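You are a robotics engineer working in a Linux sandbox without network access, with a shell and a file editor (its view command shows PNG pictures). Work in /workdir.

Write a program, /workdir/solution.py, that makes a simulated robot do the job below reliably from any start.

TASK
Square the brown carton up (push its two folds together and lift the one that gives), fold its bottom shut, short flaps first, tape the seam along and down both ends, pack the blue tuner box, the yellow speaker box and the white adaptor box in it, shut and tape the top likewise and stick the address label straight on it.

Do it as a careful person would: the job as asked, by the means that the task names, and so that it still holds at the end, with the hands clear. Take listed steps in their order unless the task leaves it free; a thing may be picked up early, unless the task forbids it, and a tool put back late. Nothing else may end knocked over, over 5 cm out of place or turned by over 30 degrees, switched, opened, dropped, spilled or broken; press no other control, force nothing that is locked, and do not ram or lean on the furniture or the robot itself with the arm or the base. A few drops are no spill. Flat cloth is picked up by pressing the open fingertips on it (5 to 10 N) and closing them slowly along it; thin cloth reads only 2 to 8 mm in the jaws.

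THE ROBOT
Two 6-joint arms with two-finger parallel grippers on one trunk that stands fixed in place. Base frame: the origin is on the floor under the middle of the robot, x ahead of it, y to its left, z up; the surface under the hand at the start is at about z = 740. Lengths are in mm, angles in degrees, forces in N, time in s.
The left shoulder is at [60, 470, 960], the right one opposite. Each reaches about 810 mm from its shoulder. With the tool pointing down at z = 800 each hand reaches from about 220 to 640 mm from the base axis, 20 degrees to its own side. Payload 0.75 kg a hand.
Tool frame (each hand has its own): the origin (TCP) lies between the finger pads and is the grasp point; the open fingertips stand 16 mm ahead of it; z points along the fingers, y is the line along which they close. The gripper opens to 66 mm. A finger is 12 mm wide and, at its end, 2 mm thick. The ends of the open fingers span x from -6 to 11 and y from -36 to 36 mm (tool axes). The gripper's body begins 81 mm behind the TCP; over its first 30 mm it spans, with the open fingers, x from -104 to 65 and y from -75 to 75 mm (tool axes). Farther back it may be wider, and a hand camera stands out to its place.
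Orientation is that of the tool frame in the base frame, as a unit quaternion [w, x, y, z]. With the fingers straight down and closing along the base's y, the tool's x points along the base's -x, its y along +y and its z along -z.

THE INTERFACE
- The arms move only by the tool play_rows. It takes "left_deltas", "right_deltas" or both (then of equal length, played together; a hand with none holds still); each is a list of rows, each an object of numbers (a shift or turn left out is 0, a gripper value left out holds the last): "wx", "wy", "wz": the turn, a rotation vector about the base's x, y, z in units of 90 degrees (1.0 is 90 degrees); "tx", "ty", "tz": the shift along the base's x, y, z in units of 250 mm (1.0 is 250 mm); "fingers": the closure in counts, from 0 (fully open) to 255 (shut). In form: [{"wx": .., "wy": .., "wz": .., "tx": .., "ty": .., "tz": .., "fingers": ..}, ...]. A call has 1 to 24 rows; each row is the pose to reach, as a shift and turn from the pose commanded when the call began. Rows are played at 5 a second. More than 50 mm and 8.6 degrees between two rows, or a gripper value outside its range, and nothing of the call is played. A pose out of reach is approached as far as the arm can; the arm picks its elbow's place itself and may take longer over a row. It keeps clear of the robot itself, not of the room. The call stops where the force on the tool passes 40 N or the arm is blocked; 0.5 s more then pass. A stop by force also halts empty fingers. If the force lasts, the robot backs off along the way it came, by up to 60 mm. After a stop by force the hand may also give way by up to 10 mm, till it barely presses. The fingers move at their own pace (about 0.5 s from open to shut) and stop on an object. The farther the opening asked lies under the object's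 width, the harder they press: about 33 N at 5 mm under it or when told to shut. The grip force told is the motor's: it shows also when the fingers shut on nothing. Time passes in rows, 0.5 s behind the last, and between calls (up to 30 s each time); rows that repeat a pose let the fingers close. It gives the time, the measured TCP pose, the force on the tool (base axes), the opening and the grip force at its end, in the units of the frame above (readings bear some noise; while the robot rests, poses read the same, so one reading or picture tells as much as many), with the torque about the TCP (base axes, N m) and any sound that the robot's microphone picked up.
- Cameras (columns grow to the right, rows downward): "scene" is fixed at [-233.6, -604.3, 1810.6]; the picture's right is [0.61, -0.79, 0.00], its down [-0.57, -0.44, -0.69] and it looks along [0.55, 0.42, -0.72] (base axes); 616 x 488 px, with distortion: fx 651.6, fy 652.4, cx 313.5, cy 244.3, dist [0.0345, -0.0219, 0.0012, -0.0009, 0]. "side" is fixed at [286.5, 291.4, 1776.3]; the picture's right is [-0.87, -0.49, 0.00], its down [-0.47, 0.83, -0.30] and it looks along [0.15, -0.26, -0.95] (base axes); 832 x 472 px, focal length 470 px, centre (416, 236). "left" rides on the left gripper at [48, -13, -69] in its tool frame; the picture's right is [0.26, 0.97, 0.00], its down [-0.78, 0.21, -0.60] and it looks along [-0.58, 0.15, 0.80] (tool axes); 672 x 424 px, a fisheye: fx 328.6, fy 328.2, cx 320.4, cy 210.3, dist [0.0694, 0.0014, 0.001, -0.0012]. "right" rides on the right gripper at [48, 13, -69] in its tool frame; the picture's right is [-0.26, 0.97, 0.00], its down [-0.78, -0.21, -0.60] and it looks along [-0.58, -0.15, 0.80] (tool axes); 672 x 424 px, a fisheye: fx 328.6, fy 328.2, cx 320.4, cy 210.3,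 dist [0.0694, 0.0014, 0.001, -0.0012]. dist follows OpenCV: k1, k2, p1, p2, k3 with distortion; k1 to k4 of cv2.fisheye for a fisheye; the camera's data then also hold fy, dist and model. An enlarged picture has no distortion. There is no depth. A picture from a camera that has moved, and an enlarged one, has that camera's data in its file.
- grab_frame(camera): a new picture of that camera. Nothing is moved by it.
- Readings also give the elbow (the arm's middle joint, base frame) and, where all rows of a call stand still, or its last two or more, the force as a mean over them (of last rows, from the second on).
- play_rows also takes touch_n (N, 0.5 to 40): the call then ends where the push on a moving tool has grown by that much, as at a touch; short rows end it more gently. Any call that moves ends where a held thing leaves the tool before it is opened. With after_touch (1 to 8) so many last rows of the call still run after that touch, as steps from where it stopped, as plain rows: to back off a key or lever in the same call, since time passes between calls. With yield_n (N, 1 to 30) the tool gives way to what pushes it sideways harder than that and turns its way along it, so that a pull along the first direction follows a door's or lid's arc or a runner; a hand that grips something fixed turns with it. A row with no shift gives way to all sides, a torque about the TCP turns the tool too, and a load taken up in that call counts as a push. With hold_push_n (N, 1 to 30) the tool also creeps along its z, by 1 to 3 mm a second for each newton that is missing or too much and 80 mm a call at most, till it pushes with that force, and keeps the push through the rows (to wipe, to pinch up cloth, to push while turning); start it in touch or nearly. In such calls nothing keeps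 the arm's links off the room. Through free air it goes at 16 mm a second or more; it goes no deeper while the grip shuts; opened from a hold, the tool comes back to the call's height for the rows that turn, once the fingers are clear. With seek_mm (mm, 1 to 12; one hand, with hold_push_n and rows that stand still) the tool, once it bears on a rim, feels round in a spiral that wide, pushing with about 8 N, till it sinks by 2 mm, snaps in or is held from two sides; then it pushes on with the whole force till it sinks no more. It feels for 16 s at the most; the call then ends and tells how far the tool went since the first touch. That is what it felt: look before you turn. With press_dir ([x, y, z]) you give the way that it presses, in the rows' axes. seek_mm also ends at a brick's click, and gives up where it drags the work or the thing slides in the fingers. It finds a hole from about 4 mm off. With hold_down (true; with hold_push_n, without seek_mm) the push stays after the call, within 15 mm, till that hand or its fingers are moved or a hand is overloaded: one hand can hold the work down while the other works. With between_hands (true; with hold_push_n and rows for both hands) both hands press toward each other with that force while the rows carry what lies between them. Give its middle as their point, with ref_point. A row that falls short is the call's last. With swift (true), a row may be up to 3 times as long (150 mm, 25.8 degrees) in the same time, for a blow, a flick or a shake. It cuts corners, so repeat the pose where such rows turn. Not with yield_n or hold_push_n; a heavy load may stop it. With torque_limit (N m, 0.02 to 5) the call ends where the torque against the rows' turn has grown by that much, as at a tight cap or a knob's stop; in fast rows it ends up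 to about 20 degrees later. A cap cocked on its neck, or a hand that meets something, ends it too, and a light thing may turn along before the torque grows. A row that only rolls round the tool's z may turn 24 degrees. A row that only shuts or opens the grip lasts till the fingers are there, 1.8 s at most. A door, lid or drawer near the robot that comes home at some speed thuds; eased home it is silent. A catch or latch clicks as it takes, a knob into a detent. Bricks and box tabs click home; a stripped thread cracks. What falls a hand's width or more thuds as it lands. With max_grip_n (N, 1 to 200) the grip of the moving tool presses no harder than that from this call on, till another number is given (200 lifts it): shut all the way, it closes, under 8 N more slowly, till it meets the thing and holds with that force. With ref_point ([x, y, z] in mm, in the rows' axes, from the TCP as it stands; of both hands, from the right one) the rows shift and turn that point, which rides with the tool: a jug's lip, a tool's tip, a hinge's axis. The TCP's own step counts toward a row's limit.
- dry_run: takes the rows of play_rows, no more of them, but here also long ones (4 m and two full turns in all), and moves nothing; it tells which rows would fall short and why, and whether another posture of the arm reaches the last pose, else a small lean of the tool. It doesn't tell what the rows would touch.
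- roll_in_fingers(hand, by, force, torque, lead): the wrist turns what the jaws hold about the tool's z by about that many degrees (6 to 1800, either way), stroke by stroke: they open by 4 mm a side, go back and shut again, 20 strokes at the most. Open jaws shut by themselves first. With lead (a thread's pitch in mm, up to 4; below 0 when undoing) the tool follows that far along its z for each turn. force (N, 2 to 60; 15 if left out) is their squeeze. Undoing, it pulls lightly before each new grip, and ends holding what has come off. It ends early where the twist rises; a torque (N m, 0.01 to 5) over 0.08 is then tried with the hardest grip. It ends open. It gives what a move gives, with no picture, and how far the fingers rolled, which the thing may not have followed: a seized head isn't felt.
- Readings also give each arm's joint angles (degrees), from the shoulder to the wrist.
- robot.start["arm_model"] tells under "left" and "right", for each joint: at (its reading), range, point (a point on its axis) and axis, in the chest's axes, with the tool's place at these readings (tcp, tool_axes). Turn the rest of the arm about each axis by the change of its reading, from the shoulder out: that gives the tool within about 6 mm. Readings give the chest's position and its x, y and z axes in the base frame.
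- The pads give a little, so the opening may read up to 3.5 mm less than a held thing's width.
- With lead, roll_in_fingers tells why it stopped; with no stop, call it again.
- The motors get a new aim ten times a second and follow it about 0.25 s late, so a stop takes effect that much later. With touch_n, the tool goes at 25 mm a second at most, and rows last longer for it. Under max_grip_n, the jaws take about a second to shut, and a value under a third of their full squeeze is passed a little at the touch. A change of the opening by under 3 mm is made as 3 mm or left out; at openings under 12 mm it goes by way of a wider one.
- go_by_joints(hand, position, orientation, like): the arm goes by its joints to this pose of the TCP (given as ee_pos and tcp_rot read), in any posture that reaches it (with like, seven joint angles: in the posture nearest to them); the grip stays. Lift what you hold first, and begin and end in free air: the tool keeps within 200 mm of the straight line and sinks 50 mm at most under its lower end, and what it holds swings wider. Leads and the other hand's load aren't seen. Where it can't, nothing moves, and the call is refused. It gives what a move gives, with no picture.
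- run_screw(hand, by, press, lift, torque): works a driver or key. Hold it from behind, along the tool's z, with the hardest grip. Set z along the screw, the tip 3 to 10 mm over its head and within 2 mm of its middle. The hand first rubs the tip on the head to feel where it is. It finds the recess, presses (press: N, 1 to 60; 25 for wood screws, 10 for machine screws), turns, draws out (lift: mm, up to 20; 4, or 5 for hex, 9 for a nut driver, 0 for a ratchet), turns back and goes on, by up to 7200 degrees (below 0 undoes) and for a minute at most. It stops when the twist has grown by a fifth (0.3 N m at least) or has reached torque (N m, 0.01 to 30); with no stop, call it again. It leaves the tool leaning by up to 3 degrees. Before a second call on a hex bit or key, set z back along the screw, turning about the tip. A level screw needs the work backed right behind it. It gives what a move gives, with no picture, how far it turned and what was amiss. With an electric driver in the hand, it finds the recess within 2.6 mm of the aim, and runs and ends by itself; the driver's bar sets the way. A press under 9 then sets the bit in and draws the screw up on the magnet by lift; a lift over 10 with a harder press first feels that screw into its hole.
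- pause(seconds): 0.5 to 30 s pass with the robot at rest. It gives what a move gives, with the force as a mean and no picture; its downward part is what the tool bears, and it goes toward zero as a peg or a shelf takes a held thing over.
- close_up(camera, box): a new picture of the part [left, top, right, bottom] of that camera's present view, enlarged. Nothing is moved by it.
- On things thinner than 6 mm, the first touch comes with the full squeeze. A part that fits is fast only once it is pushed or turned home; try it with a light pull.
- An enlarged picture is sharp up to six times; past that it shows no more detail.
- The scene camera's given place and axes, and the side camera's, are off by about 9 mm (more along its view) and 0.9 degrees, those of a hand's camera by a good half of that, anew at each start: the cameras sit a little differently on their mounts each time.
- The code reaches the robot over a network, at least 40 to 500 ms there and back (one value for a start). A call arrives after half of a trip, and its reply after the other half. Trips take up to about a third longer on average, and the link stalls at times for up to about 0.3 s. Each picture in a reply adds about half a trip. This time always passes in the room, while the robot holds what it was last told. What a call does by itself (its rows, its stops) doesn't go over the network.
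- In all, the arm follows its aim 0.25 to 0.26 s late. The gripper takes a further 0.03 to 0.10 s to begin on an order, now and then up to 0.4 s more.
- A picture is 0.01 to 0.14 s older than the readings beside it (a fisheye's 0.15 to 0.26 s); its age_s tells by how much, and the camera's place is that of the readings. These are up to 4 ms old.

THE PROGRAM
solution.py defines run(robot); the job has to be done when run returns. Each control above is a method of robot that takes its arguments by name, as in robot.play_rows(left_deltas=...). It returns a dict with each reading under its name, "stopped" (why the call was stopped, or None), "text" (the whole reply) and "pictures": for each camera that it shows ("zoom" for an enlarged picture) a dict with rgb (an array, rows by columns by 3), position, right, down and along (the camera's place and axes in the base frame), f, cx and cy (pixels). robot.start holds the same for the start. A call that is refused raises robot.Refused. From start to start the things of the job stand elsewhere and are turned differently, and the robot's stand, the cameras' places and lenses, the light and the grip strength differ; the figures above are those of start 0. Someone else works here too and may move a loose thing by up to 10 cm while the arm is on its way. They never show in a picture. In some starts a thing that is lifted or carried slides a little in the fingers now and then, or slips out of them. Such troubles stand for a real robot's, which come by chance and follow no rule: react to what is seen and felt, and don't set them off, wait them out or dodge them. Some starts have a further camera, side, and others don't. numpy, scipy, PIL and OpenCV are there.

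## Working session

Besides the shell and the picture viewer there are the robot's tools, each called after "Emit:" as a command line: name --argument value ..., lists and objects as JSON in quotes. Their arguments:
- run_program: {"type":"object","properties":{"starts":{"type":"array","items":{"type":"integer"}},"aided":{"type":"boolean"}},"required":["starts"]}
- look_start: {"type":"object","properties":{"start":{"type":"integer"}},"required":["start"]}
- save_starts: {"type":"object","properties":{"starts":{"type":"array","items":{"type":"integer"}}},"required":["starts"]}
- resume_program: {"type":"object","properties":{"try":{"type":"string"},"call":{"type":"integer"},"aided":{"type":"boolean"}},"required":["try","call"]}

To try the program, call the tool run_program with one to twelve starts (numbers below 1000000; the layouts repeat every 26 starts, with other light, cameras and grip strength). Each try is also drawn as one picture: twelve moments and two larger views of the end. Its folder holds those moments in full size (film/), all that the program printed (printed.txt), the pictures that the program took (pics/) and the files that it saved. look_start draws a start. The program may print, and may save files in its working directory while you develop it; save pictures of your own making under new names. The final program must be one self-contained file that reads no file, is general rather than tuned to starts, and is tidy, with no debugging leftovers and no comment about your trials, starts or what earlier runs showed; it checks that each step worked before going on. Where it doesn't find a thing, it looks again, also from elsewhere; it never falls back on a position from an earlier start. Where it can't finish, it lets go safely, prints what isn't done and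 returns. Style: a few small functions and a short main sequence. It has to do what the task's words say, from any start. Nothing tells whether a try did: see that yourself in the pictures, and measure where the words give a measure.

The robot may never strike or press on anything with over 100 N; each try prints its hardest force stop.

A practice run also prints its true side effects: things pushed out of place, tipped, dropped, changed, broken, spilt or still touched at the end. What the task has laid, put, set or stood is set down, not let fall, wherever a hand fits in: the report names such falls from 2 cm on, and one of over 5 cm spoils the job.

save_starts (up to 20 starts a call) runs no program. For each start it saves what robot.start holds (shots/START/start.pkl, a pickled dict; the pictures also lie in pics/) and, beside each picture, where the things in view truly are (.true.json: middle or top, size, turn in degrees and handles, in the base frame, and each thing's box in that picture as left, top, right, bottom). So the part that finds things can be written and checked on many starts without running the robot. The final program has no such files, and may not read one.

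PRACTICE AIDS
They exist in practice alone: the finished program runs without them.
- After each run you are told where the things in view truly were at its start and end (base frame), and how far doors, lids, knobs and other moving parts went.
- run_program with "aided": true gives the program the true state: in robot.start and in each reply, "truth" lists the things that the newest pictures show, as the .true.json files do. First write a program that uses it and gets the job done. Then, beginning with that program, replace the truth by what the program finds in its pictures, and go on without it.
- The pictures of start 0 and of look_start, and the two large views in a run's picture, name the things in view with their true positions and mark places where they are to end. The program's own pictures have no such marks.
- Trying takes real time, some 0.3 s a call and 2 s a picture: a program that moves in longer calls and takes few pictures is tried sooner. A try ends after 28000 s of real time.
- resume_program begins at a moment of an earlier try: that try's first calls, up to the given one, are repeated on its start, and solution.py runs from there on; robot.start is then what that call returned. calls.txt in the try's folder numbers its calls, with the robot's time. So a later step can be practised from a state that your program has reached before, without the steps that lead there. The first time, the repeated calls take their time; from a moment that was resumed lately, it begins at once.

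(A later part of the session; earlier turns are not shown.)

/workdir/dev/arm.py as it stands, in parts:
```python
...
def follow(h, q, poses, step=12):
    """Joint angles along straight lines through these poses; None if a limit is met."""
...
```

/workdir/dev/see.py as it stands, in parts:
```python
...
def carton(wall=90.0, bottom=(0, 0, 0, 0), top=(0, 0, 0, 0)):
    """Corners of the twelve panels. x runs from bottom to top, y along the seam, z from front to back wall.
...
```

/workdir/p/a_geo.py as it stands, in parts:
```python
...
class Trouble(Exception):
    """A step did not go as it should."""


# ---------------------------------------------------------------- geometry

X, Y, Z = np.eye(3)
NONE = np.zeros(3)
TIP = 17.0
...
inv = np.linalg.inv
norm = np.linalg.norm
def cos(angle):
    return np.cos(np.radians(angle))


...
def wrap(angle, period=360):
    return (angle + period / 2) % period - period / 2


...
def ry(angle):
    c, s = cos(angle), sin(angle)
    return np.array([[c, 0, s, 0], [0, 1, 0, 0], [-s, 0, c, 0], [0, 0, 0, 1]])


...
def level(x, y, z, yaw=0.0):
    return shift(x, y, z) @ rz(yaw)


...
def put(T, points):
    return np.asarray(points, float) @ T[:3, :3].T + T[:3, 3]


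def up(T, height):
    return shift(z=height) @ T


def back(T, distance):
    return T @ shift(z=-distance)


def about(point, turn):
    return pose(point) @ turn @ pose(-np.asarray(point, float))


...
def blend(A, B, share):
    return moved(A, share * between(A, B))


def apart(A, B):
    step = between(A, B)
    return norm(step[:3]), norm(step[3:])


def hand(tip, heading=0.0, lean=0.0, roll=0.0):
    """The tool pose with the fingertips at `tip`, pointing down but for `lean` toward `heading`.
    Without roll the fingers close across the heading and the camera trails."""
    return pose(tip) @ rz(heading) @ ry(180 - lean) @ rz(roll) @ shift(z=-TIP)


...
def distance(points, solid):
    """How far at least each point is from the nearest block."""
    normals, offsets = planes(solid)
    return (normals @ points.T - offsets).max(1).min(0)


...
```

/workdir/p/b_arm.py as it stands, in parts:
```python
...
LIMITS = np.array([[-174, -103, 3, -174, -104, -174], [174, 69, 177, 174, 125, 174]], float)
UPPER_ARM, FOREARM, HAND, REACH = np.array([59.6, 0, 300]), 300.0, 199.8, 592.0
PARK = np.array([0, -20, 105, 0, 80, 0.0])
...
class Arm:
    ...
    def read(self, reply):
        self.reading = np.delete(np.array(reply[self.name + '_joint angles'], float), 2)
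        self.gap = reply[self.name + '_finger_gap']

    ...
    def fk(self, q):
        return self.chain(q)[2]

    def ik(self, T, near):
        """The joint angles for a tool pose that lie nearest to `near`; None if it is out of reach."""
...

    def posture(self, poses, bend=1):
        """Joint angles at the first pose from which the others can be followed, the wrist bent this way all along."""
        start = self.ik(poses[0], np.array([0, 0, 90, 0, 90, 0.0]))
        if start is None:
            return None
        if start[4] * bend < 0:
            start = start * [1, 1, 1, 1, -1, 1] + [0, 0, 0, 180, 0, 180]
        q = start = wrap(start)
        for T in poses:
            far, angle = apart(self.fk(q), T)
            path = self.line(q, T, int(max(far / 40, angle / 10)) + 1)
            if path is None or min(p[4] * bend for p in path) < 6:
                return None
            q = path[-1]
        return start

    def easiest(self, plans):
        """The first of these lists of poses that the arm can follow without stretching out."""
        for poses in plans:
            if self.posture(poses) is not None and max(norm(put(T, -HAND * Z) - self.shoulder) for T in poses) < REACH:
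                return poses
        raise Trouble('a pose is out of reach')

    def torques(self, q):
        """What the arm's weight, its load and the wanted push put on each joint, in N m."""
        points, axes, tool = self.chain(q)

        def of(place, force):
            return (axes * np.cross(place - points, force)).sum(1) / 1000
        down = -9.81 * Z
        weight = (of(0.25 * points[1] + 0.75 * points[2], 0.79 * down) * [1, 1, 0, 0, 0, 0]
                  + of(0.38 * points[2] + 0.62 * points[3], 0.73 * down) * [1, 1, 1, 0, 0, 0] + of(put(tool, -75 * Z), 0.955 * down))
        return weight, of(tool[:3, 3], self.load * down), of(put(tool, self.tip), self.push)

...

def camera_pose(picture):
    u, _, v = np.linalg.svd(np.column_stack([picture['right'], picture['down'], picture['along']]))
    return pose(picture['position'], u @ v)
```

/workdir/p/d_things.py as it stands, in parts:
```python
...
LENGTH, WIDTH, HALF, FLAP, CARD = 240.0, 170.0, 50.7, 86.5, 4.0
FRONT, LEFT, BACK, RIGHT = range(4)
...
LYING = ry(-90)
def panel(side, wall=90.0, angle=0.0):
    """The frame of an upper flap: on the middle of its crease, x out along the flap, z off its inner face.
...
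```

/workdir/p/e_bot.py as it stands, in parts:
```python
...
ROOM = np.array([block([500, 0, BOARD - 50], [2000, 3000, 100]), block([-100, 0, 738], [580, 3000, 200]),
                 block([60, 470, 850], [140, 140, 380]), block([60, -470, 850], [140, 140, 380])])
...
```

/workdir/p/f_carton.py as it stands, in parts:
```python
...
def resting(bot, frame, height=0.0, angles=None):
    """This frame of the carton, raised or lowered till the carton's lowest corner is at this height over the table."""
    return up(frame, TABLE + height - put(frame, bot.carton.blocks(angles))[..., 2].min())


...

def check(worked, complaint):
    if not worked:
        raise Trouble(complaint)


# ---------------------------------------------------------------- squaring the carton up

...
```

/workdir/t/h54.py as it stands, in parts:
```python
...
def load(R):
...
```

```bash
cd /workdir && cat dev/e13.py | head -50; ls runs/057_start7 runs/057_start7/film; cat dev/mont.py | head -30
```

```text
def stood(p, yaw=0.0):
    """Carton frame, bottom up, y along +Y."""
    return pose([p[0], p[1], TABLE + 137.2], rz(yaw) @ np.column_stack([-Z, Y, X]))
def run(robot):
    b = Bot(robot); restore(b, '/workdir/runs/023_start7/hang.pkl'); cams()
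    C, s = true_carton(b); K = np.linalg.inv(C) @ b.want('right')
    G = stood([420, 40])
    b.move(right=pose([0, 0, 20]) @ G @ K, mm=15); b.move(right=G @ K, mm=6); C, s = watch(b)
    b.move(right=[G @ K] * 3, rf=100)
    T = b.want('right'); b.move(right=pose(T[:3, 3] - 50 * T[:3, 2], T[:3, :3]), mm=15); C, s = watch(b)
    keep(b, "stand"); C = C if gap(C, G)[0] < 30 else G
    def grip(C, wall, i, up=0):
        side = 1 if i == 0 else -1
        F = C @ panel(i, wall); y = C[:3, 1]
        return tool(put(F, [86.5 - 25, 0, 0]) + side * 80 * y + up * Z, -Z * cosd(35) - side * y * sind(35), x=-side * y)
    w0 = s['wall']
    def both(w, up=0):
        M = C @ pose([0, 85 * (cosd(w) - cosd(w0)), -85 * (sind(w) - sind(w0))]) 
        return dict(left=grip(M, w, 0, up), right=grip(M, w, 2, up))
    a = both(w0, 60)
    b.move(**{h: posture(h, [a[h]] + [both(w)[h] for w in (w0, 90, 150)], b.q[h]) for h in SIDE}, lf=100, rf=100, free=1)
    b.move(**a, free=1)
    b.move(**both(w0), mm=15); watch(b)
    b.move(**{h: [T] * 3 for h, T in both(w0).items()}, lf=255, rf=255); watch(b)
    for ws in ((45, 60, 75, 90), (105, 120), (135, 145)):
        b.move(**{h: [both(w, 5)[h] for w in ws] for h in SIDE}, mm=10); watch(b)
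    keep(b, 'over', C=C, w0=w0)
    b.move(**{h: [both(w, 5)[h] for w in (135, 120, 105, 90)] for h in SIDE}, mm=10); b.move(**both(90), mm=5); watch(b)
    keep(b, 'square', C=C, w0=w0)
    b.move(**{h: [T] * 3 for h, T in both(90).items()}, lf=0, rf=0); watch(b)
    b.move(**both(90, 70), mm=15); watch(b)
    keep(b, 'free')
runs/057_start7:
calls.txt
film
film.png
find_031.pkl
find_048.pkl
find_068.pkl
find_077.pkl
find_097.pkl
log.txt
peek_021.jpg
peek_098.jpg
pics
printed.txt
solution.py
step_1.pkl
steps.txt

runs/057_start7/film:
00_0s.png
01_25s.png
02_37s.png
03_70s.png
04_86s.png
05_105s.png
06_120s.png
07_145s.png
08_165s.png
09_195s.png
10_219s.png
11_249s.png
#!/usr/bin/env python3
"""mont.py RUN pattern... [-c cols] [-s scale] -> /tmp/m.png"""
import sys, glob, os
from PIL import Image, ImageDraw
a=sys.argv[1:]; cols=3; sc=1.0; out='/tmp/m.png'
if '-c' in a: i=a.index('-c'); cols=int(a[i+1]); del a[i:i+2]
if '-s' in a: i=a.index('-s'); sc=float(a[i+1]); del a[i:i+2]
if '-o' in a: i=a.index('-o'); out=a[i+1]; del a[i:i+2]
run=a[0]
if run=='last': d=sorted(glob.glob('/workdir/runs/*'),key=lambda p:(int(os.path.basename(p).split('_')[0]),os.path.getmtime(p)))[-1]
else: d=sorted(glob.glob(f'/workdir/runs/{run}*'))[-1]
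fs=[]
for p in a[1:]:
    fs+=sorted(f for f in (glob.glob(f'{d}/pics/{p}*') or glob.glob(f'{d}/{p}*')) if f.endswith(('.png','.jpg')) and (not os.path.basename(f).startswith('000') or p.startswith('000')))
ims=[Image.open(f).convert('RGB') for f in fs]
ims=[i.resize((int(i.size[0]*sc),int(i.size[1]*sc)),Image.LANCZOS) for i in ims]
W=max(i.size[0] for i in ims);H=max(i.size[1] for i in ims); cols=min(cols,len(ims))
o=Image.new('RGB',(W*cols,H*((len(ims)+cols-1)//cols)))
for k,(i,f) in enumerate(zip(ims,fs)):
    ImageDraw.Draw(i).text((3,3),os.path.basename(f)[:-4],fill=(0,255,0)); o.paste(i,((k%cols)*W,(k//cols)*H))
o.save(out); print(d,len(fs),o.size)
```

```bash
cd /workdir && for s in 10 18; do echo "=== $s"; grep -v -e travel -e ' survey ' runs/057_start$s/log.txt | grep -e FIND -e shear -e stand_up -e fold_ -e FAIL -e PEEK -e 'press_folds/sq' | grep -v take_stock | cut -c1-210; done
```

```text
=== 10
PEEK #21  true-est [0 0 0] rot [-0.  -0.2 -0.1] res 1 wall [2] b:-0 0 - 0 t:0 0 - -
FIND #32 drag_flat/see_carton carton at [466 116 747] yaw -7.1 moved [1 -1 0][0 0 0] [2 0 0 0 0 0] found 0.91 cpu 0.4 | true-est [2 0 0] rot [-0.  -0.  -0.2] res 0 wall [2] b:0 0 -1 1 t:- 0 0 -
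  #37 t94 press_folds/squeeze l tip[458 333 739] e[-2 1 -2][0 0 0] gap0.0 q[9 35 105 31 44 68] P[-1 -12 -7]  
  #37 t94 press_folds/squeeze r tip[404 -64 751] e[-6 5 -1][0 0 1] gap31.6 q[48 46 76 6 52 51] P[1 12 0]  
  #38 t95 press_folds/squeeze l tip[459 331 739] e[-1 0 -2][0 0 0] gap0.0 q[9 35 105 31 44 68] P[-1 -12 -7]  
  #38 t95 press_folds/squeeze r tip[406 -64 769] e[-5 5 -1][0 0 1] gap31.3 q[48 44 76 5 54 52] P[1 12 0]  
  #39 t98 press_folds/squeeze l tip[458 330 739] e[-2 -1 -2][1 0 0] gap0.0 q[9 35 105 30 44 69] P[-3 -24 -7]  
  #39 t98 press_folds/squeeze r tip[407 -63 774] e[-4 6 2][0 0 1] gap33.5 q[48 44 76 5 55 51] P[3 24 0]  
  #40 t100 press_folds/squeeze l tip[457 327 739] e[-3 -4 -2][0 0 -1] gap0.0 q[9 35 105 30 44 68] P[-2 -20 -7]  
  #40 t100 press_folds/squeeze r tip[406 -59 803] e[-5 9 6][1 -1 1] gap32.1 q[48 40 76 5 57 52] P[2 20 0]  
  #41 t103 press_folds/squeeze l tip[456 324 739] e[-4 -7 -2][0 0 -1] gap0.0 q[10 35 105 31 44 69] P[-1 -12 -7]  
  #41 t103 press_folds/squeeze r tip[405 -58 826] e[-6 10 3][0 0 1] gap30.5 q[47 37 78 9 55 49] P[1 12 0]  
FIND #50 pop/see_carton carton at [469 114 773] yaw -8.2 moved [5 6 -3][0 0 -1] [20 0 0 0 0 0] found 1.00 cpu 0.4 | true-est [2 1 0] rot [-0.1  0.1 -0.2] res 1 wall [20] b:0 0 -1 1 t:- 0 0 0
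PEEK #51  true-est [2 1 0] rot [-0.1  0.1 -0.2] res 1 wall [20] b:0 0 -1 1 t:- 0 0 0
== 2 stand_up from call 52 t 129
PEEK #54  true-est [2 0 0] rot [ 0.   0.1 -0.1] res 1 wall [20] b:0 0 -1 - t:- 0 - -
=== 18
PEEK #23  true-est [-6 1 0] rot [ 0.5 -0.7  0.6] res 0 wall [2] b:0 0 - - t:1 -0 - -
FIND #34 drag_flat/see_carton carton at [480 40 747] yaw 1.7 moved [15 -5 0][0 0 7] [2 0 0 0 0 0] found 0.97 cpu 0.4 | true-est [-5 2 0] rot [-0.  -0.   0.3] res 0 wall [2] b:0 -0 -1 1 t:- -1 -1 -
FIND #43 drag_flat/see_carton carton at [472 42 747] yaw -3.0 moved [7 -4 0][0 0 2] [2 0 0 0 0 0] found 0.95 cpu 0.4 | true-est [-5 2 0] rot [-0.  0.  0.] res 0 wall [2] b:0 -0 -1 - t:- -1 -1 -
  #48 t108 press_folds/squeeze l tip[452 256 740] e[1 0 -1][0 0 0] gap0.0 q[19 36 103 32 40 81] P[-1 -12 -7]  
  #48 t108 press_folds/squeeze r tip[423 -143 750] e[-6 4 -2][-1 0 1] gap31.5 q[40 40 89 7 47 37] P[1 12 0]  
  #49 t109 press_folds/squeeze l tip[452 255 740] e[1 0 -1][0 0 0] gap0.0 q[19 36 103 32 40 81] P[-1 -12 -7]  
  #49 t109 press_folds/squeeze r tip[426 -141 771] e[-4 6 1][0 0 1] gap31.5 q[40 37 89 7 49 37] P[1 12 0]  
  #50 t112 press_folds/squeeze l tip[452 254 739] e[1 -1 -2][0 0 -1] gap0.0 q[19 36 103 32 39 81] P[-1 -24 -7]  
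  #50 t112 press_folds/squeeze r tip[426 -141 775] e[-4 6 3][0 0 1] gap33.3 q[40 37 88 7 50 38] P[1 24 0]  
  #51 t114 press_folds/squeeze l tip[451 252 739] e[0 -4 -2][0 0 -1] gap0.0 q[20 36 103 32 39 81] P[-1 -20 -7]  
  #51 t114 press_folds/squeeze r tip[425 -136 802] e[-5 10 5][0 0 1] gap31.8 q[40 34 87 7 53 38] P[1 20 0]  
  #52 t116 press_folds/squeeze l tip[450 246 740] e[-1 -9 -1][0 0 -1] gap0.0 q[20 36 103 33 39 81] P[-1 -12 -7]  
  #52 t116 press_folds/squeeze r tip[425 -134 827] e[-5 12 4][1 -1 1] gap30.6 q[39 30 90 12 52 34] P[1 12 0]  
FIND #61 pop/see_carton carton at [477 39 771] yaw -3.9 moved [5 5 -4][0 0 -1] [19 0 0 0 0 0] found 0.91 cpu 0.4 | true-est [-5 3 0] rot [-0.  -0.   0.3] res 1 wall [19] b:0 -0 -1 1 t:- -1 -1 0
PEEK #62  true-est [-5 3 0] rot [-0.  -0.   0.3] res 1 wall [19] b:0 -0 -1 1 t:- -1 -1 0
== 2 stand_up from call 63 t 139
  #67 t151 stand_up l tip[335 64 817] e[1 -1 -1][0 0 0] gap49.5 q[68 31 129 -142 50 91]  
  #68 t152 stand_up l tip[368 42 802] e[1 1 1][0 0 0] gap49.5 q[64 37 121 -145 48 90]  
  #69 t154 stand_up/grip l tip[369 40 802] e[1 -1 1][0 0 -1] gap3.0 q[64 37 120 -145 47 90]  
  #70 t158 stand_up l tip[384 43 992] e[0 1 -3][0 0 0] gap2.4 q[59 7 109 -52 18 -4]  
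  #71 t162 stand_up l tip[447 48 1010] e[1 2 -1][0 0 0] gap2.4 q[39 29 60 24 72 -54]  
  #72 t163 stand_up l tip[448 48 988] e[1 2 1][0 0 0] gap2.4 q[39 29 64 25 69 -56]  
  #73 t165 stand_up/grip l tip[447 48 986] e[1 2 0][0 0 0] gap40.5 q[39 29 64 25 69 -56]  
  #74 t166 stand_up l tip[446 75 1035] e[-1 2 1][0 0 0] gap40.5 q[37 25 62 25 75 -56]  
FIND #78 stand_up/see_carton carton at [402 49 877] yaw -0.2 moved [-3 3 0][0 0 0] [32 -1 4 3 -1 0] found 0.77 cpu 0.5 | true-est [-6 0 -1] rot [ 0.  -0.   0.4] res 1 wall [32] b:0 -0 -0 1 t:1 -1 - 1
PEEK #79  true-est [-6 0 -1] rot [ 0.  -0.   0.4] res 1 wall [32] b:0 -0 -0 1 t:1 -1 - 1
== 3 shear from call 80 t 174
  #85 t188 shear l tip[360 201 1008] e[5 1 18][-2 -2 0] gap45.3 q[25 -4 110 37 60 100]  
  #85 t188 shear r tip[456 -104 1007] e[6 -2 17][2 -1 -2] gap45.3 q[31 20 79 34 63 112]  
  #86 t190 shear/grip l tip[360 200 1006] e[5 -1 16][-2 -1 1] gap2.4 q[25 -4 111 38 60 101]  
  #86 t190 shear/grip r tip[451 -104 997] e[2 -1 7][1 -1 0] gap2.7 q[32 20 79 33 63 111]  
  #87 t193 shear l tip[321 84 1005] e[2 1 9][-1 0 1] gap2.4 q[45 3 102 31 52 122]  
  #87 t193 shear r tip[494 -66 998] e[3 -5 2][0 0 0] gap2.4 q[33 34 57 30 71 118]  
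  #88 t197 shear l tip[317 79 1005] e[-1 -1 10][-1 -1 0] gap2.4 q[46 3 102 31 51 122]  
  #88 t197 shear r tip[491 -80 997] e[-1 0 2][0 0 0] gap2.4 q[32 31 61 31 70 116]  
  #89 t198 shear l tip[319 79 1005] e[1 -1 15][-2 -1 1] gap2.4 q[46 3 102 32 50 121]  
  #89 t198 shear r tip[492 -81 997] e[0 -1 7][0 -1 0] gap2.4 q[32 31 62 31 69 115]  
  #90 t201 shear/grip l tip[319 80 988] e[1 0 -1][0 0 0] gap46.2 q[46 5 103 31 50 121]  
  #90 t201 shear/grip r tip[492 -81 997] e[0 -1 7][0 -1 0] gap46.5 q[32 31 62 31 69 115]  
  #91 t202 shear l tip[319 80 1050] e[1 0 0][0 0 0] gap46.2 q[46 3 93 28 61 127]  
  #91 t202 shear r tip[492 -81 1049] e[0 -1 0][0 0 0] gap46.5 q[32 32 49 30 80 121]  
FIND #97 shear/see_carton carton at [407 -9 877] yaw 0.4 moved [2 -9 0][0 0 0] [83 -1 3 2 -1 0] found 0.77 cpu 0.5 | true-est [-4 1 -1] rot [0.  0.  0.7] res 1 wall [82] b:-0 1 1 -1 t:0 -1 - -1
PEEK #98  true-est [-4 1 -1] rot [0.  0.  0.7] res 1 wall [82] b:-0 1 1 -1 t:0 -1 - -1
== 4 fold_bottom_short_flaps from call 99 t 217
  #102 t225 fold_pair/reach_flap l tip[404 137 990] e[-2 1 0][0 0 0] gap0.0 q[31 10 94 34 60 109]  
  #105 t233 fold_pair/reach_flap r tip[408 -152 987] e[1 1 -3][0 0 0] gap0.0 q[29 10 96 35 61 105]  
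  #106 t238 fold_bottom_short_flaps/fold_pair l tip[409 56 922] e[2 -6 31][-3 -2 0] gap0.0 q[45 27 77 14 61 130]  
  #106 t238 fold_bottom_short_flaps/fold_pair r tip[410 -74 922] e[2 6 31][3 -2 -1] gap0.0 q[43 25 81 15 59 128]  
  #107 t241 fold_bottom_short_flaps/fold_pair l tip[407 66 1033] e[1 2 0][0 0 0] gap0.0 q[39 17 76 29 66 122]  
  #107 t241 fold_bottom_short_flaps/fold_pair r tip[407 -84 1034] e[0 -2 0][0 0 0] gap0.0 q[37 15 79 30 66 119]  
FIND #122 fold_bottom_short_flaps/see_carton carton at [407 -9 877] yaw 0.4 moved [0 0 0][0 0 0] [83 0 66 0 66 0] found 0.10 0.10 0.24 0.15 0.17 0.17 0.10 0.21 0.22 cpu 5.5 | true-est [-14 67 -69] rot [34.1 36.
FAILED 4 fold_bottom_short_flaps Trouble('the carton is not to be found') <lambda>:1605/fold_bottom_short_flaps:1151/see_carton:860/find:1535/find:799
PEEK #123  true-est [-14 67 -69] rot [34.1 36.3 32.8] res 56 wall [47] b:-0 1 - - t:-0 1 - -
```

```bash
cd /workdir && ls runs/057_start18/film runs/057_start18/*.jpg; python3 dev/mont.py 057_start18 film/09 film/10 film/11 peek_098 peek_123 -c 3 -s .8; cat runs/057_start18/calls.txt | sed -n 100,110p | cut -c1-200
```

```text
runs/057_start18/peek_023.jpg
runs/057_start18/peek_062.jpg
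runs/057_start18/peek_079.jpg
runs/057_start18/peek_098.jpg
runs/057_start18/peek_123.jpg

runs/057_start18/film:
00_0s.png
01_20s.png
02_59s.png
03_71s.png
04_89s.png
05_107s.png
06_129s.png
07_154s.png
08_183s.png
09_205s.png
10_244s.png
11_280s.png
/workdir/runs/057_start18 5 (1536, 780)
100 220.3 s play_rows
101 223.5 s play_rows
102 224.9 s play_rows
103 228.1 s play_rows
104 231.2 s play_rows
105 232.6 s play_rows
106 237.5 s play_rows
107 240.6 s play_rows
108 244.0 s play_rows
109 247.2 s play_rows
110 250.4 s play_rows
```

View /tmp/m.png

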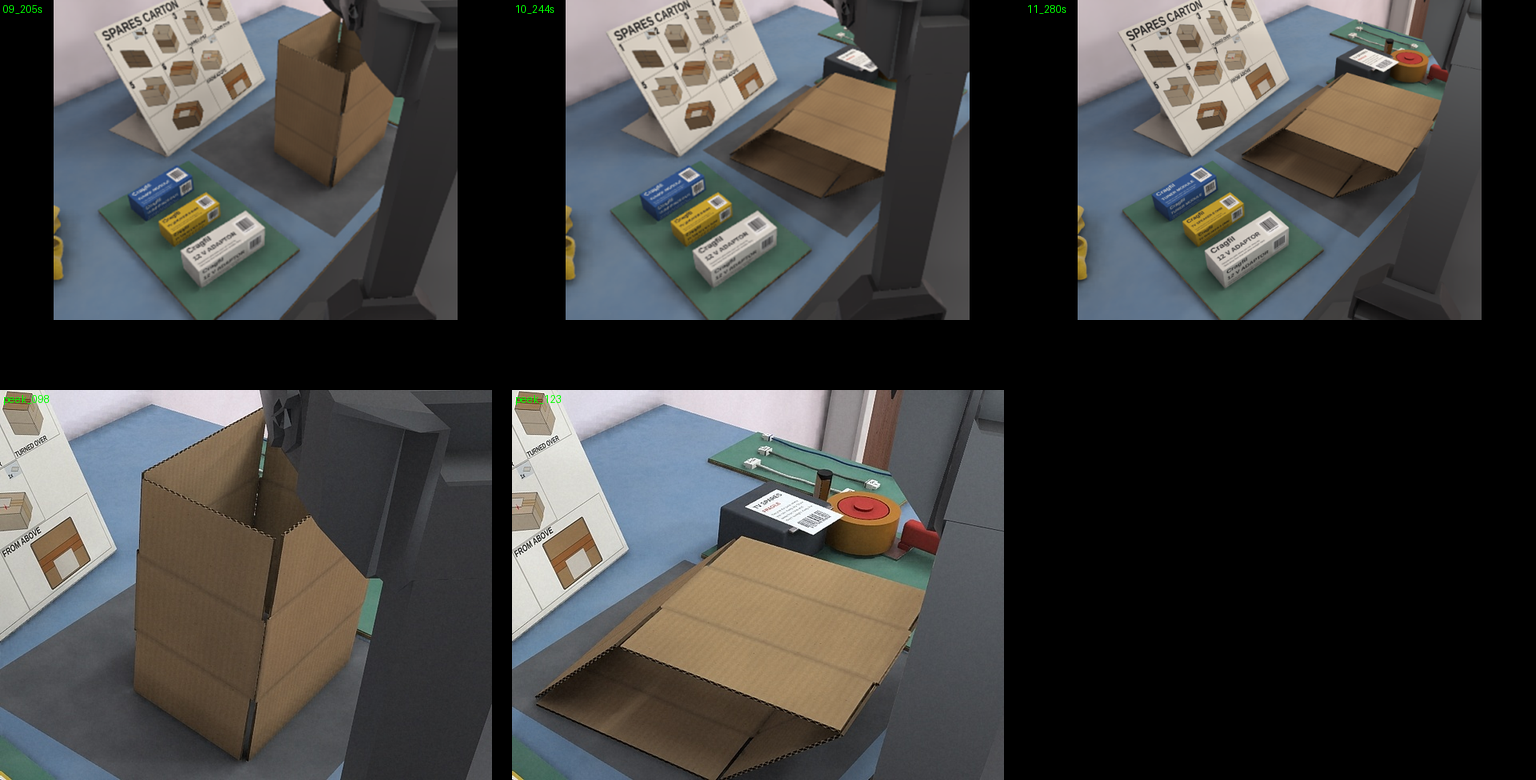

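```bash
cd /workdir && cat t/fake.py; tail -4 runs/057_start10/log.txt | cut -c1-250
```

```text
"""Offline reach and clearance check on the 26 layouts: rows are followed exactly, finds give what is expected. fake.py [-v] [layouts]"""
import sys, pickle, os, traceback, time, glob, importlib
os.environ['OMP_NUM_THREADS']='1'
sys.path.insert(0,'/workdir/p')
names=[os.path.basename(f)[:-3] for f in sorted(glob.glob('/workdir/p/[a-z]_*.py'))]
MODS=[importlib.import_module(n) for n in names]
globals().update({k:v for k,v in vars(MODS[-1]).items() if not k.startswith('__')})
from multiprocessing import Pool
np.set_printoptions(precision=0,suppress=True,linewidth=200)
def patch(name,f):
    for m in MODS:
        if hasattr(m,name): setattr(m,name,f)
    globals()[name]=f
LAY=pickle.load(open('/workdir/dev/layouts.pkl','rb')); START=pickle.load(open('/workdir/shots/7/start.pkl','rb'))
VERBOSE='-v' in sys.argv
class Fake:
    class Refused(Exception): pass
    start=START
patch('check',lambda *a:None); patch('reconcile',lambda *a:None)
def where():
    return '/'.join(f.name for f in traceback.extract_stack() if '/p/' in f.filename and f.name not in ('move','call','run','<genexpr>','<listcomp>','attempt'))
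def fake_call(bot,control,arms,**kw):
    bot.calls+=1; bot.time+=0.9+0.2*len(kw.get(arms[0].name+'_deltas',[0]*8))
    for a in arms:
        a.reading=a.q-a.offset
        rows=kw.get(a.name+'_deltas',[{}])
        if 'fingers' in rows[-1]: a.gap=max(1.5,OPEN*(1-rows[-1]['fingers']/255))
        if a.holds: a.gap=30
    for a in arms:
        path=np.array(a.__dict__.pop('lastpath',[a.q])); balls=np.array([a.balls(q) for q in path]); P=balls[...,:3].reshape(-1,3); R=balls[...,3].ravel()
        out={}
        for n,t in bot.things.items():
            if t is not a.holds and n!='carton': out[n]=(distance(P,t.solid())-R).min()
        big=np.tile(np.arange(balls.shape[1])>=6,len(path))
        if 'carton' in bot.things: out['carton']=(distance(P[big],bot.carton.solid())-R[big]).min()
        out['table']=(P[big,2]-R[big]).min()-740; out['body']=(distance(P,ROOM[1:])-R).min()
        o=bot.other(a).balls(bot.other(a).q); out['arm']=(norm(balls[-1,:,None,:3]-o[:,:3],axis=2)-o[:,3]-balls[-1,:,3:]).min()
        out['card']=(distance(P,np.array([block([720,0,850],[120,1200,220])]))-R).min()
        mom=max(abs(sum(a.torques(q)[:2])[1]) for q in path); q5=np.abs(path[:,4]).min()
        w=where(); bot.notes.append((w,a.name,out,mom,q5))
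        if VERBOSE: print('#%d t%.0f %s n%d %s q %s mom %.1f q5 %.0f'%(bot.calls,bot.time,w,len(path),a.name[0],a.q,mom,q5),{k:round(v) for k,v in out.items() if v<10})
Bot.call=fake_call
rows0=Arm.rows
def rows(a,path,pushes,gap):
    a.lastpath=path; return rows0(a,path,pushes,gap)
Arm.rows=rows
Arm.check_command=lambda a:None
def look(bot,arm): bot.time+=0.5; return None
Bot.look=look
def true_frame(bot,thing):
    L=bot.layout; lab=L['address label']; F=level(*lab['centre'],lab['yaw']+90)
    if thing.name=='label': return F
    if thing.name=='tape gun':
        g=L.get('red tape gun'); return level(*g['centre'],g['yaw']) if g else F@shift(-81,-127,-46)
    if thing.name=='order board':
        g=L.get('order board')
        if g: return level(*g['centre'][:2],748,g['yaw'])
        g=L['yellow speaker box']; return level(*g['centre'][:2],748,g['yaw'])
    g=L[thing.name]; return level(*g['centre'],g['yaw'])
def find(bot,thing,arms,views=None,offsets=VANTAGES,**k):
    if views is None: bot.look_at(arms,thing.place(),offsets[0])
    if thing.name!='carton' and thing.name not in bot.things: thing.frame=true_frame(bot,thing)
    bot.things[thing.name]=thing
    return [None]
Bot.find=find
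def survey0(bot):
    c=bot.layout.get('brown carton',{'centre':[450,0,742],'yaw':-90})
    bot.carton=Thing('carton',[BROWN],carton_shape,level(*c['centre'][:2],TABLE+7,c['yaw']+90)@shift(0,-85,0)@LYING,[2,0,0,0,0,0])
    for q in SURVEY: bot.move(*(arm.to(q) for arm in bot.arms), free=True)
    bot.things['carton']=bot.carton; take_stock(bot,[])
pf=press_folds
def press0(bot,F,force):
    return pf(bot,F,force) or True
patch('press_folds',press0)
posture0=Arm.posture
def posture(a,poses,bend=1):
    q=posture0(a,poses,bend)
    if q is None and 'vantage' not in where(): a.failed=poses,bend
    return q
Arm.posture=posture
def why(bot):
    out=''
    for a in bot.arms:
        if not hasattr(a,'failed'): continue
        poses,bend=a.failed; q=np.array([0,0,90,0,90*bend,0.]); out+='\n   '+a.name[0]
        for T in poses:
            n=a.ik(T,q); out+=' far%.0f'%norm(put(T,-HAND*Z)-a.shoulder) if n is None else ' '+str(n.round().astype(int)).replace('  ',' ').replace('  ',' ')
            q=q if n is None else n
    return out
def one(k):
    bot=Bot(Fake()); bot.layout=LAY[k]; bot.calls=0; bot.time=0; bot.notes=[]; msg=''; t0=time.time()
    for a in bot.arms: a.offset=np.random.RandomState(k+a.side+1).randn(6)*[.7,.7,.7,1.5,1.5,1.5]; a.give_in()
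    for step in STEPS:
        [a.__dict__.pop('failed',0) for a in bot.arms]
        try: (survey0 if step is survey else step)(bot)
        except Trouble as e:
            msg+=' FAIL %s: %s;'%('/'.join('%s:%d'%(f.name,f.lineno) for f in traceback.extract_tb(e.__traceback__) if '/p/' in f.filename),e)
            if '-w' in sys.argv: msg+=why(bot)
            break
    return k,'%2d lane %s w%.0f calls %d t %.0f cpu %.0f'%(k,bot.lane[1,3].round(),bot.lane_width,bot.calls,bot.time,time.time()-t0)+msg,bot.notes
if __name__=='__main__':
    ks=[int(a) for a in sys.argv[1:] if a.isdigit()] or range(26); worst={}
    for k,s,notes in (map if VERBOSE else Pool(2).imap)(one,ks):
        print(s)
        for w,h,out,mom,q5 in notes:
            for n,v in list(out.items())+[('moment',(11.3-mom)*10),('q5',q5-10)]:
                if v<0: worst.setdefault((w,h,n),{}); worst[w,h,n][k]=min(worst[w,h,n].get(k,0),v)
    if '-q' not in sys.argv:
        for key,d in worst.items(): k=min(d,key=d.get); print('%-60s %s %-20s worst %.0f (%d) in %d'%(key[0][-60:],key[1][0],key[2],d[k],k,len(d)))
== 2 stand_up from call 52 t 129
  #53 t134 stand_up/travel r tip[367 -470 1078] e[-1 0 -1][0 0 0] gap65.6 q[0 -20 105 0 80 0]  
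FAILED 2 stand_up Trouble('a pose is out of reach') <lambda>:1605/stand_up:971/travel:748
PEEK #54  true-est [2 0 0] rot [ 0.   0.1 -0.1] res 1 wall [20] b:0 0 -1 - t:- 0 - -
```

```bash
cd /workdir && cat > t/load.py <<'EOF'
"""Offline access to a pickled bot: from load import *; bot = state('057_start10', 2)"""
import sys, glob, os, pickle, importlib
os.environ['OMP_NUM_THREADS']='1'
sys.path.insert(0,'/workdir/p')
MODS=[importlib.import_module(os.path.basename(f)[:-3]) for f in sorted(glob.glob('/workdir/p/[a-z]_*.py'))]
globals().update({k:v for k,v in vars(MODS[-1]).items() if not k.startswith('__')})
np.set_printoptions(precision=1,suppress=True,linewidth=200)
class U(pickle.Unpickler):
    def persistent_load(s,n): return None if n=='robot' else globals()[n]
    def find_class(s,m,n):
        return globals()[n] if n in ('Bot','Arm','Thing','View') else super().find_class(m,n)
def fetch(p): return U(open('/workdir/runs/'+p,'rb')).load()
def state(run,i): return fetch('%s/step_%d.pkl'%(run,i))[0]
def trace(arm,poses,bend=1):
    q=np.array([0,0,90,0,90*bend,0.]); 
    for T in poses:
        for s in (np.linspace(0,1,9)[1:] if T is not poses[0] else [1]):
            n=arm.ik(blend(arm.fk(q),T,s) if s<1 else T,q); q=q if n is None else n
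        print('  far%.0f'%norm(put(T,-HAND*Z)-arm.shoulder) if n is None else '  '+str(q.round().astype(int)), put(T,TIP*Z))
EOF
cat > /tmp/a.py <<'EOF'
import sys; sys.path.insert(0,'/workdir/t')
from load import *
bot=state('057_start10',2); carton=bot.carton; arm=bot.left
wall = carton.angles[0] + 9
goal = resting(bot, level(405, bot.lane[1, 3], 0))
spot = [FLAP - 28, WIDTH * cos(wall) / 2, 0]
pinch = hand(spot, 180 + 30 * arm.side, 90, -90 * arm.side)
pick, grasp = carton.frame @ panel(BACK, carton.angles[0]) @ about(spot, ry(27)) @ pinch, panel(BACK, wall) @ pinch
carry = [resting(bot, blend(pick @ inv(grasp), goal, share), 25, [wall, 0, 0, 0, 0, 0]) @ grasp for share in np.linspace(0, 1, 6)]
trace(arm,[up(back(pick, 50), 30), back(pick, 45), pick, *carry, goal @ grasp])
EOF
python3 /tmp/a.py
```

```text
  [ 58  17 149  19 -54 -81] [325.9 154.8 853.2]
  [ 57  26 147  17 -60 -78] [329.3 151.8 821.2]
  [ 55  32 138  15 -57 -79] [360.5 124.6 803.5]
  [ 55   0 138  29 -26 -97] [360.5 124.6 955.1]
  [  50   -5  126  113   -6 -177] [374.7 122.1 992.1]
  [  45   -4  113  187  -23 -245] [ 391.8  119.9 1017.2]
  [  40    2  100  196  -41 -248] [ 410.5  118.3 1029. ]
  [  36   10   87  202  -57 -247] [ 429.6  117.2 1027. ]
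  [  32   20   74  207  -71 -243] [ 447.9  116.9 1011.4]
  [  32   21   78  207  -67 -245] [447.9 116.9 986.4]
```

```bash
cd /workdir && python3 - <<'EOF'
import re
p='p/b_arm.py'; s=open(p).read()
old=s[s.index("    def posture(self, poses, bend=1):"):s.index("    def torques(self, q):")]
new='''    def follow(self, poses, bend=1):
        """Joint angles at short steps through these poses, the wrist bent this way all along; None if there are none."""
        start = self.ik(poses[0], np.array([0, 0, 90, 0, 90, 0.0]))
        if start is None:
            return None
        if start[4] * bend < 0:
            start = start * [1, 1, 1, 1, -1, 1] + [0, 0, 0, 180, 0, 180]
        path = [wrap(start)]
        for T in poses:
            far, angle = apart(self.fk(path[-1]), T)
            line = self.line(path[-1], T, int(max(far / 40, angle / 10)) + 1)
            if line is None or min(q[4] * bend for q in line) < 6:
                return None
            path += line
        return np.array(path)

    def ease(self, poses, bend=1):
        """By about how many degrees the joints keep off their limits, a straight wrist and a straight elbow along these poses."""
        path = self.follow(poses, bend)
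        if path is None:
            return -np.inf
        return min((path - LIMITS[0]).min(), (LIMITS[1] - path).min(), (path[:, 4] * bend).min() - 6, path[:, 2].min() - 22)

'''
s=s.replace(old,new)
s=s.replace("UPPER_ARM, FOREARM, HAND, REACH = np.array([59.6, 0, 300]), 300.0, 199.8, 592.0","UPPER_ARM, FOREARM, HAND = np.array([59.6, 0, 300]), 300.0, 199.8")
s=s.replace('''def camera_pose(picture):''','''def easiest(plans, ease, enough=12):
    """The first of these plans that is easy enough, else the easiest."""
    best, chosen = -np.inf, None
    for plan in plans:
        if ease(plan) > best:
            best, chosen = ease(plan), plan
        if best >= enough:
            break
    check(chosen is not None, 'a pose is out of reach')
    return chosen


def camera_pose(picture):''')
open(p,'w').write(s)
p='p/a_geo.py'; s=open(p).read()
s=s.replace('''    """A step did not go as it should."""
''','''    """A step did not go as it should."""


def check(worked, complaint):
    if not worked:
        raise Trouble(complaint)
''')
open(p,'w').write(s)
p='p/f_carton.py'; s=open(p).read()
s=s.replace('''def check(worked, complaint):
    if not worked:
        raise Trouble(complaint)


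''','')
open(p,'w').write(s)
EOF
grep -n "posture(\|easiest(\|first_plan\|REACH" p/*.py
cat > /tmp/a.py <<'EOF'
import sys; sys.path.insert(0,'/workdir/t')
from load import *
bot=state('057_start10',2); carton=bot.carton
a=bot.left
for q3 in (20,25,30,34,40): print(q3, norm(put(a.fk(np.array([0,20,q3,0,60,0.])),-HAND*Z)-a.shoulder))
def plan(arm,skew,y,pitch=27,gy=0,dx=405):
    wall = carton.angles[0] + 9
    goal = resting(bot, level(dx, y+gy, 0))
    spot = [FLAP - 28, WIDTH * cos(wall) / 2, 0]
    pinch = hand(spot, 180 + skew * arm.side, 90, -90 * arm.side)
    pick, grasp = carton.frame @ panel(BACK, carton.angles[0]) @ about(spot, ry(pitch)) @ pinch, panel(BACK, wall) @ pinch
    carry = [resting(bot, blend(pick @ inv(grasp), goal, share), 25, [wall, 0, 0, 0, 0, 0]) @ grasp for share in np.linspace(0, 1, 6)]
    return [up(back(pick, 50), 30), back(pick, 45), pick, *carry, goal @ grasp]
for y in (-118,-60,0,60,118):
  for yaw in (-9,9):
    carton.frame=resting(bot,level(468,y,0,yaw)@LYING)
    s='%4d %2d '%(y,yaw)
    for arm in bot.arms:
        s+=' |'+arm.name[0]
        for skew in (8,15,22,30,38,46):
            P=plan(arm,skew,y); path=arm.follow(P)
            s+=' %4.0f/%3s'%(max(arm.ease(P),-9), '%.0f'%min((distance(b[:,:3],ROOM[1:])-b[:,3]).min() for b in map(arm.balls,path)) if path is not None else '')
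    print(s)
EOF
python3 /tmp/a.py
```

```text
p/b_arm.py:168:def easiest(plans, ease, enough=12):
p/e_bot.py:110:        q = poses[0] if poses[0].ndim == 1 else arm.posture(poses, bend)
p/e_bot.py:139:            postures = [q for q in (arm.posture([T]) for T in poses) if q is not None and q[4] > 15 and q[2] > 25]
p/f_carton.py:180:def first_plan(bot, plans):
p/f_carton.py:183:        if all(arm.posture(poses) is not None for arm, poses in zip(bot.arms, plan)):
p/f_carton.py:199:    poses = first_plan(bot, map(plan, (35, 42, 50, 58)))
p/h_tape.py:17:        if right.posture([up(gun.frame @ grasp, height) for height in (300, 0)]) is not None:
p/h_tape.py:103:        if right.posture([up(arc[0], 120), *arc]) is not None:
p/i_pack.py:20:    pick = left.easiest([up(T @ rx(skew), 65), T @ rx(skew)] for skew in (0, 6, -6, 12, -12, 18, -18, 24, -24) for T in picks)[1]
20 604.0922711529996
25 601.4984544505867
30 597.7597616778826
34 593.9492076668016
40 586.8783900296606
-118 -9  |l   -9/      -9/      -9/      -9/      -9/      -9/    |r   29/-13   33/-13   31/-15   19/-10    7/-11   -9/   
-118  9  |l   -9/      -9/      -9/      -9/      -9/      -9/    |r   29/ -9   21/ -6   11/ -4   -9/      -9/      -9/   
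 -60 -9  |l   -9/      -9/      -9/      -9/       3/ -3   -9/    |r   -3/-13   18/-13   30/-15   24/-10   12/-11   -9/   
 -60  9  |l   -9/      -9/      -9/      -9/       8/-11   11/-12 |r   -3/ -9   18/ -6   16/ -4    3/ -3   -9/      -9/   
   0 -9  |l   -9/      -9/      -3/ -4   10/ -3   -9/      -9/    |r   -9/      -9/      -3/-15   22/-10   17/-11    4/-12
   0  9  |l   -9/      -9/      -3/-13   22/ -8   17/-11    5/-12 |r   -9/      -9/      -3/ -4    9/ -3   -9/      -9/   
  60 -9  |l   -3/-11   18/ -6   17/ -4    5/ -3   -9/      -9/    |r   -9/      -9/      -9/      -9/       8/-11   10/-12
  60  9  |l   -3/-12   18/-12   29/-13   24/ -8   12/-11   -9/    |r   -9/      -9/      -9/      -9/       2/ -3   -9/   
 118 -9  |l   29/-11   23/ -6   12/ -4   -9/      -9/      -9/    |r   -9/      -9/      -9/      -9/      -9/      -9/   
 118  9  |l   29/-12   32/-12   31/-13   19/ -8    7/-11   -9/    |r   -9/      -9/      -9/      -9/      -9/      -9/   
```

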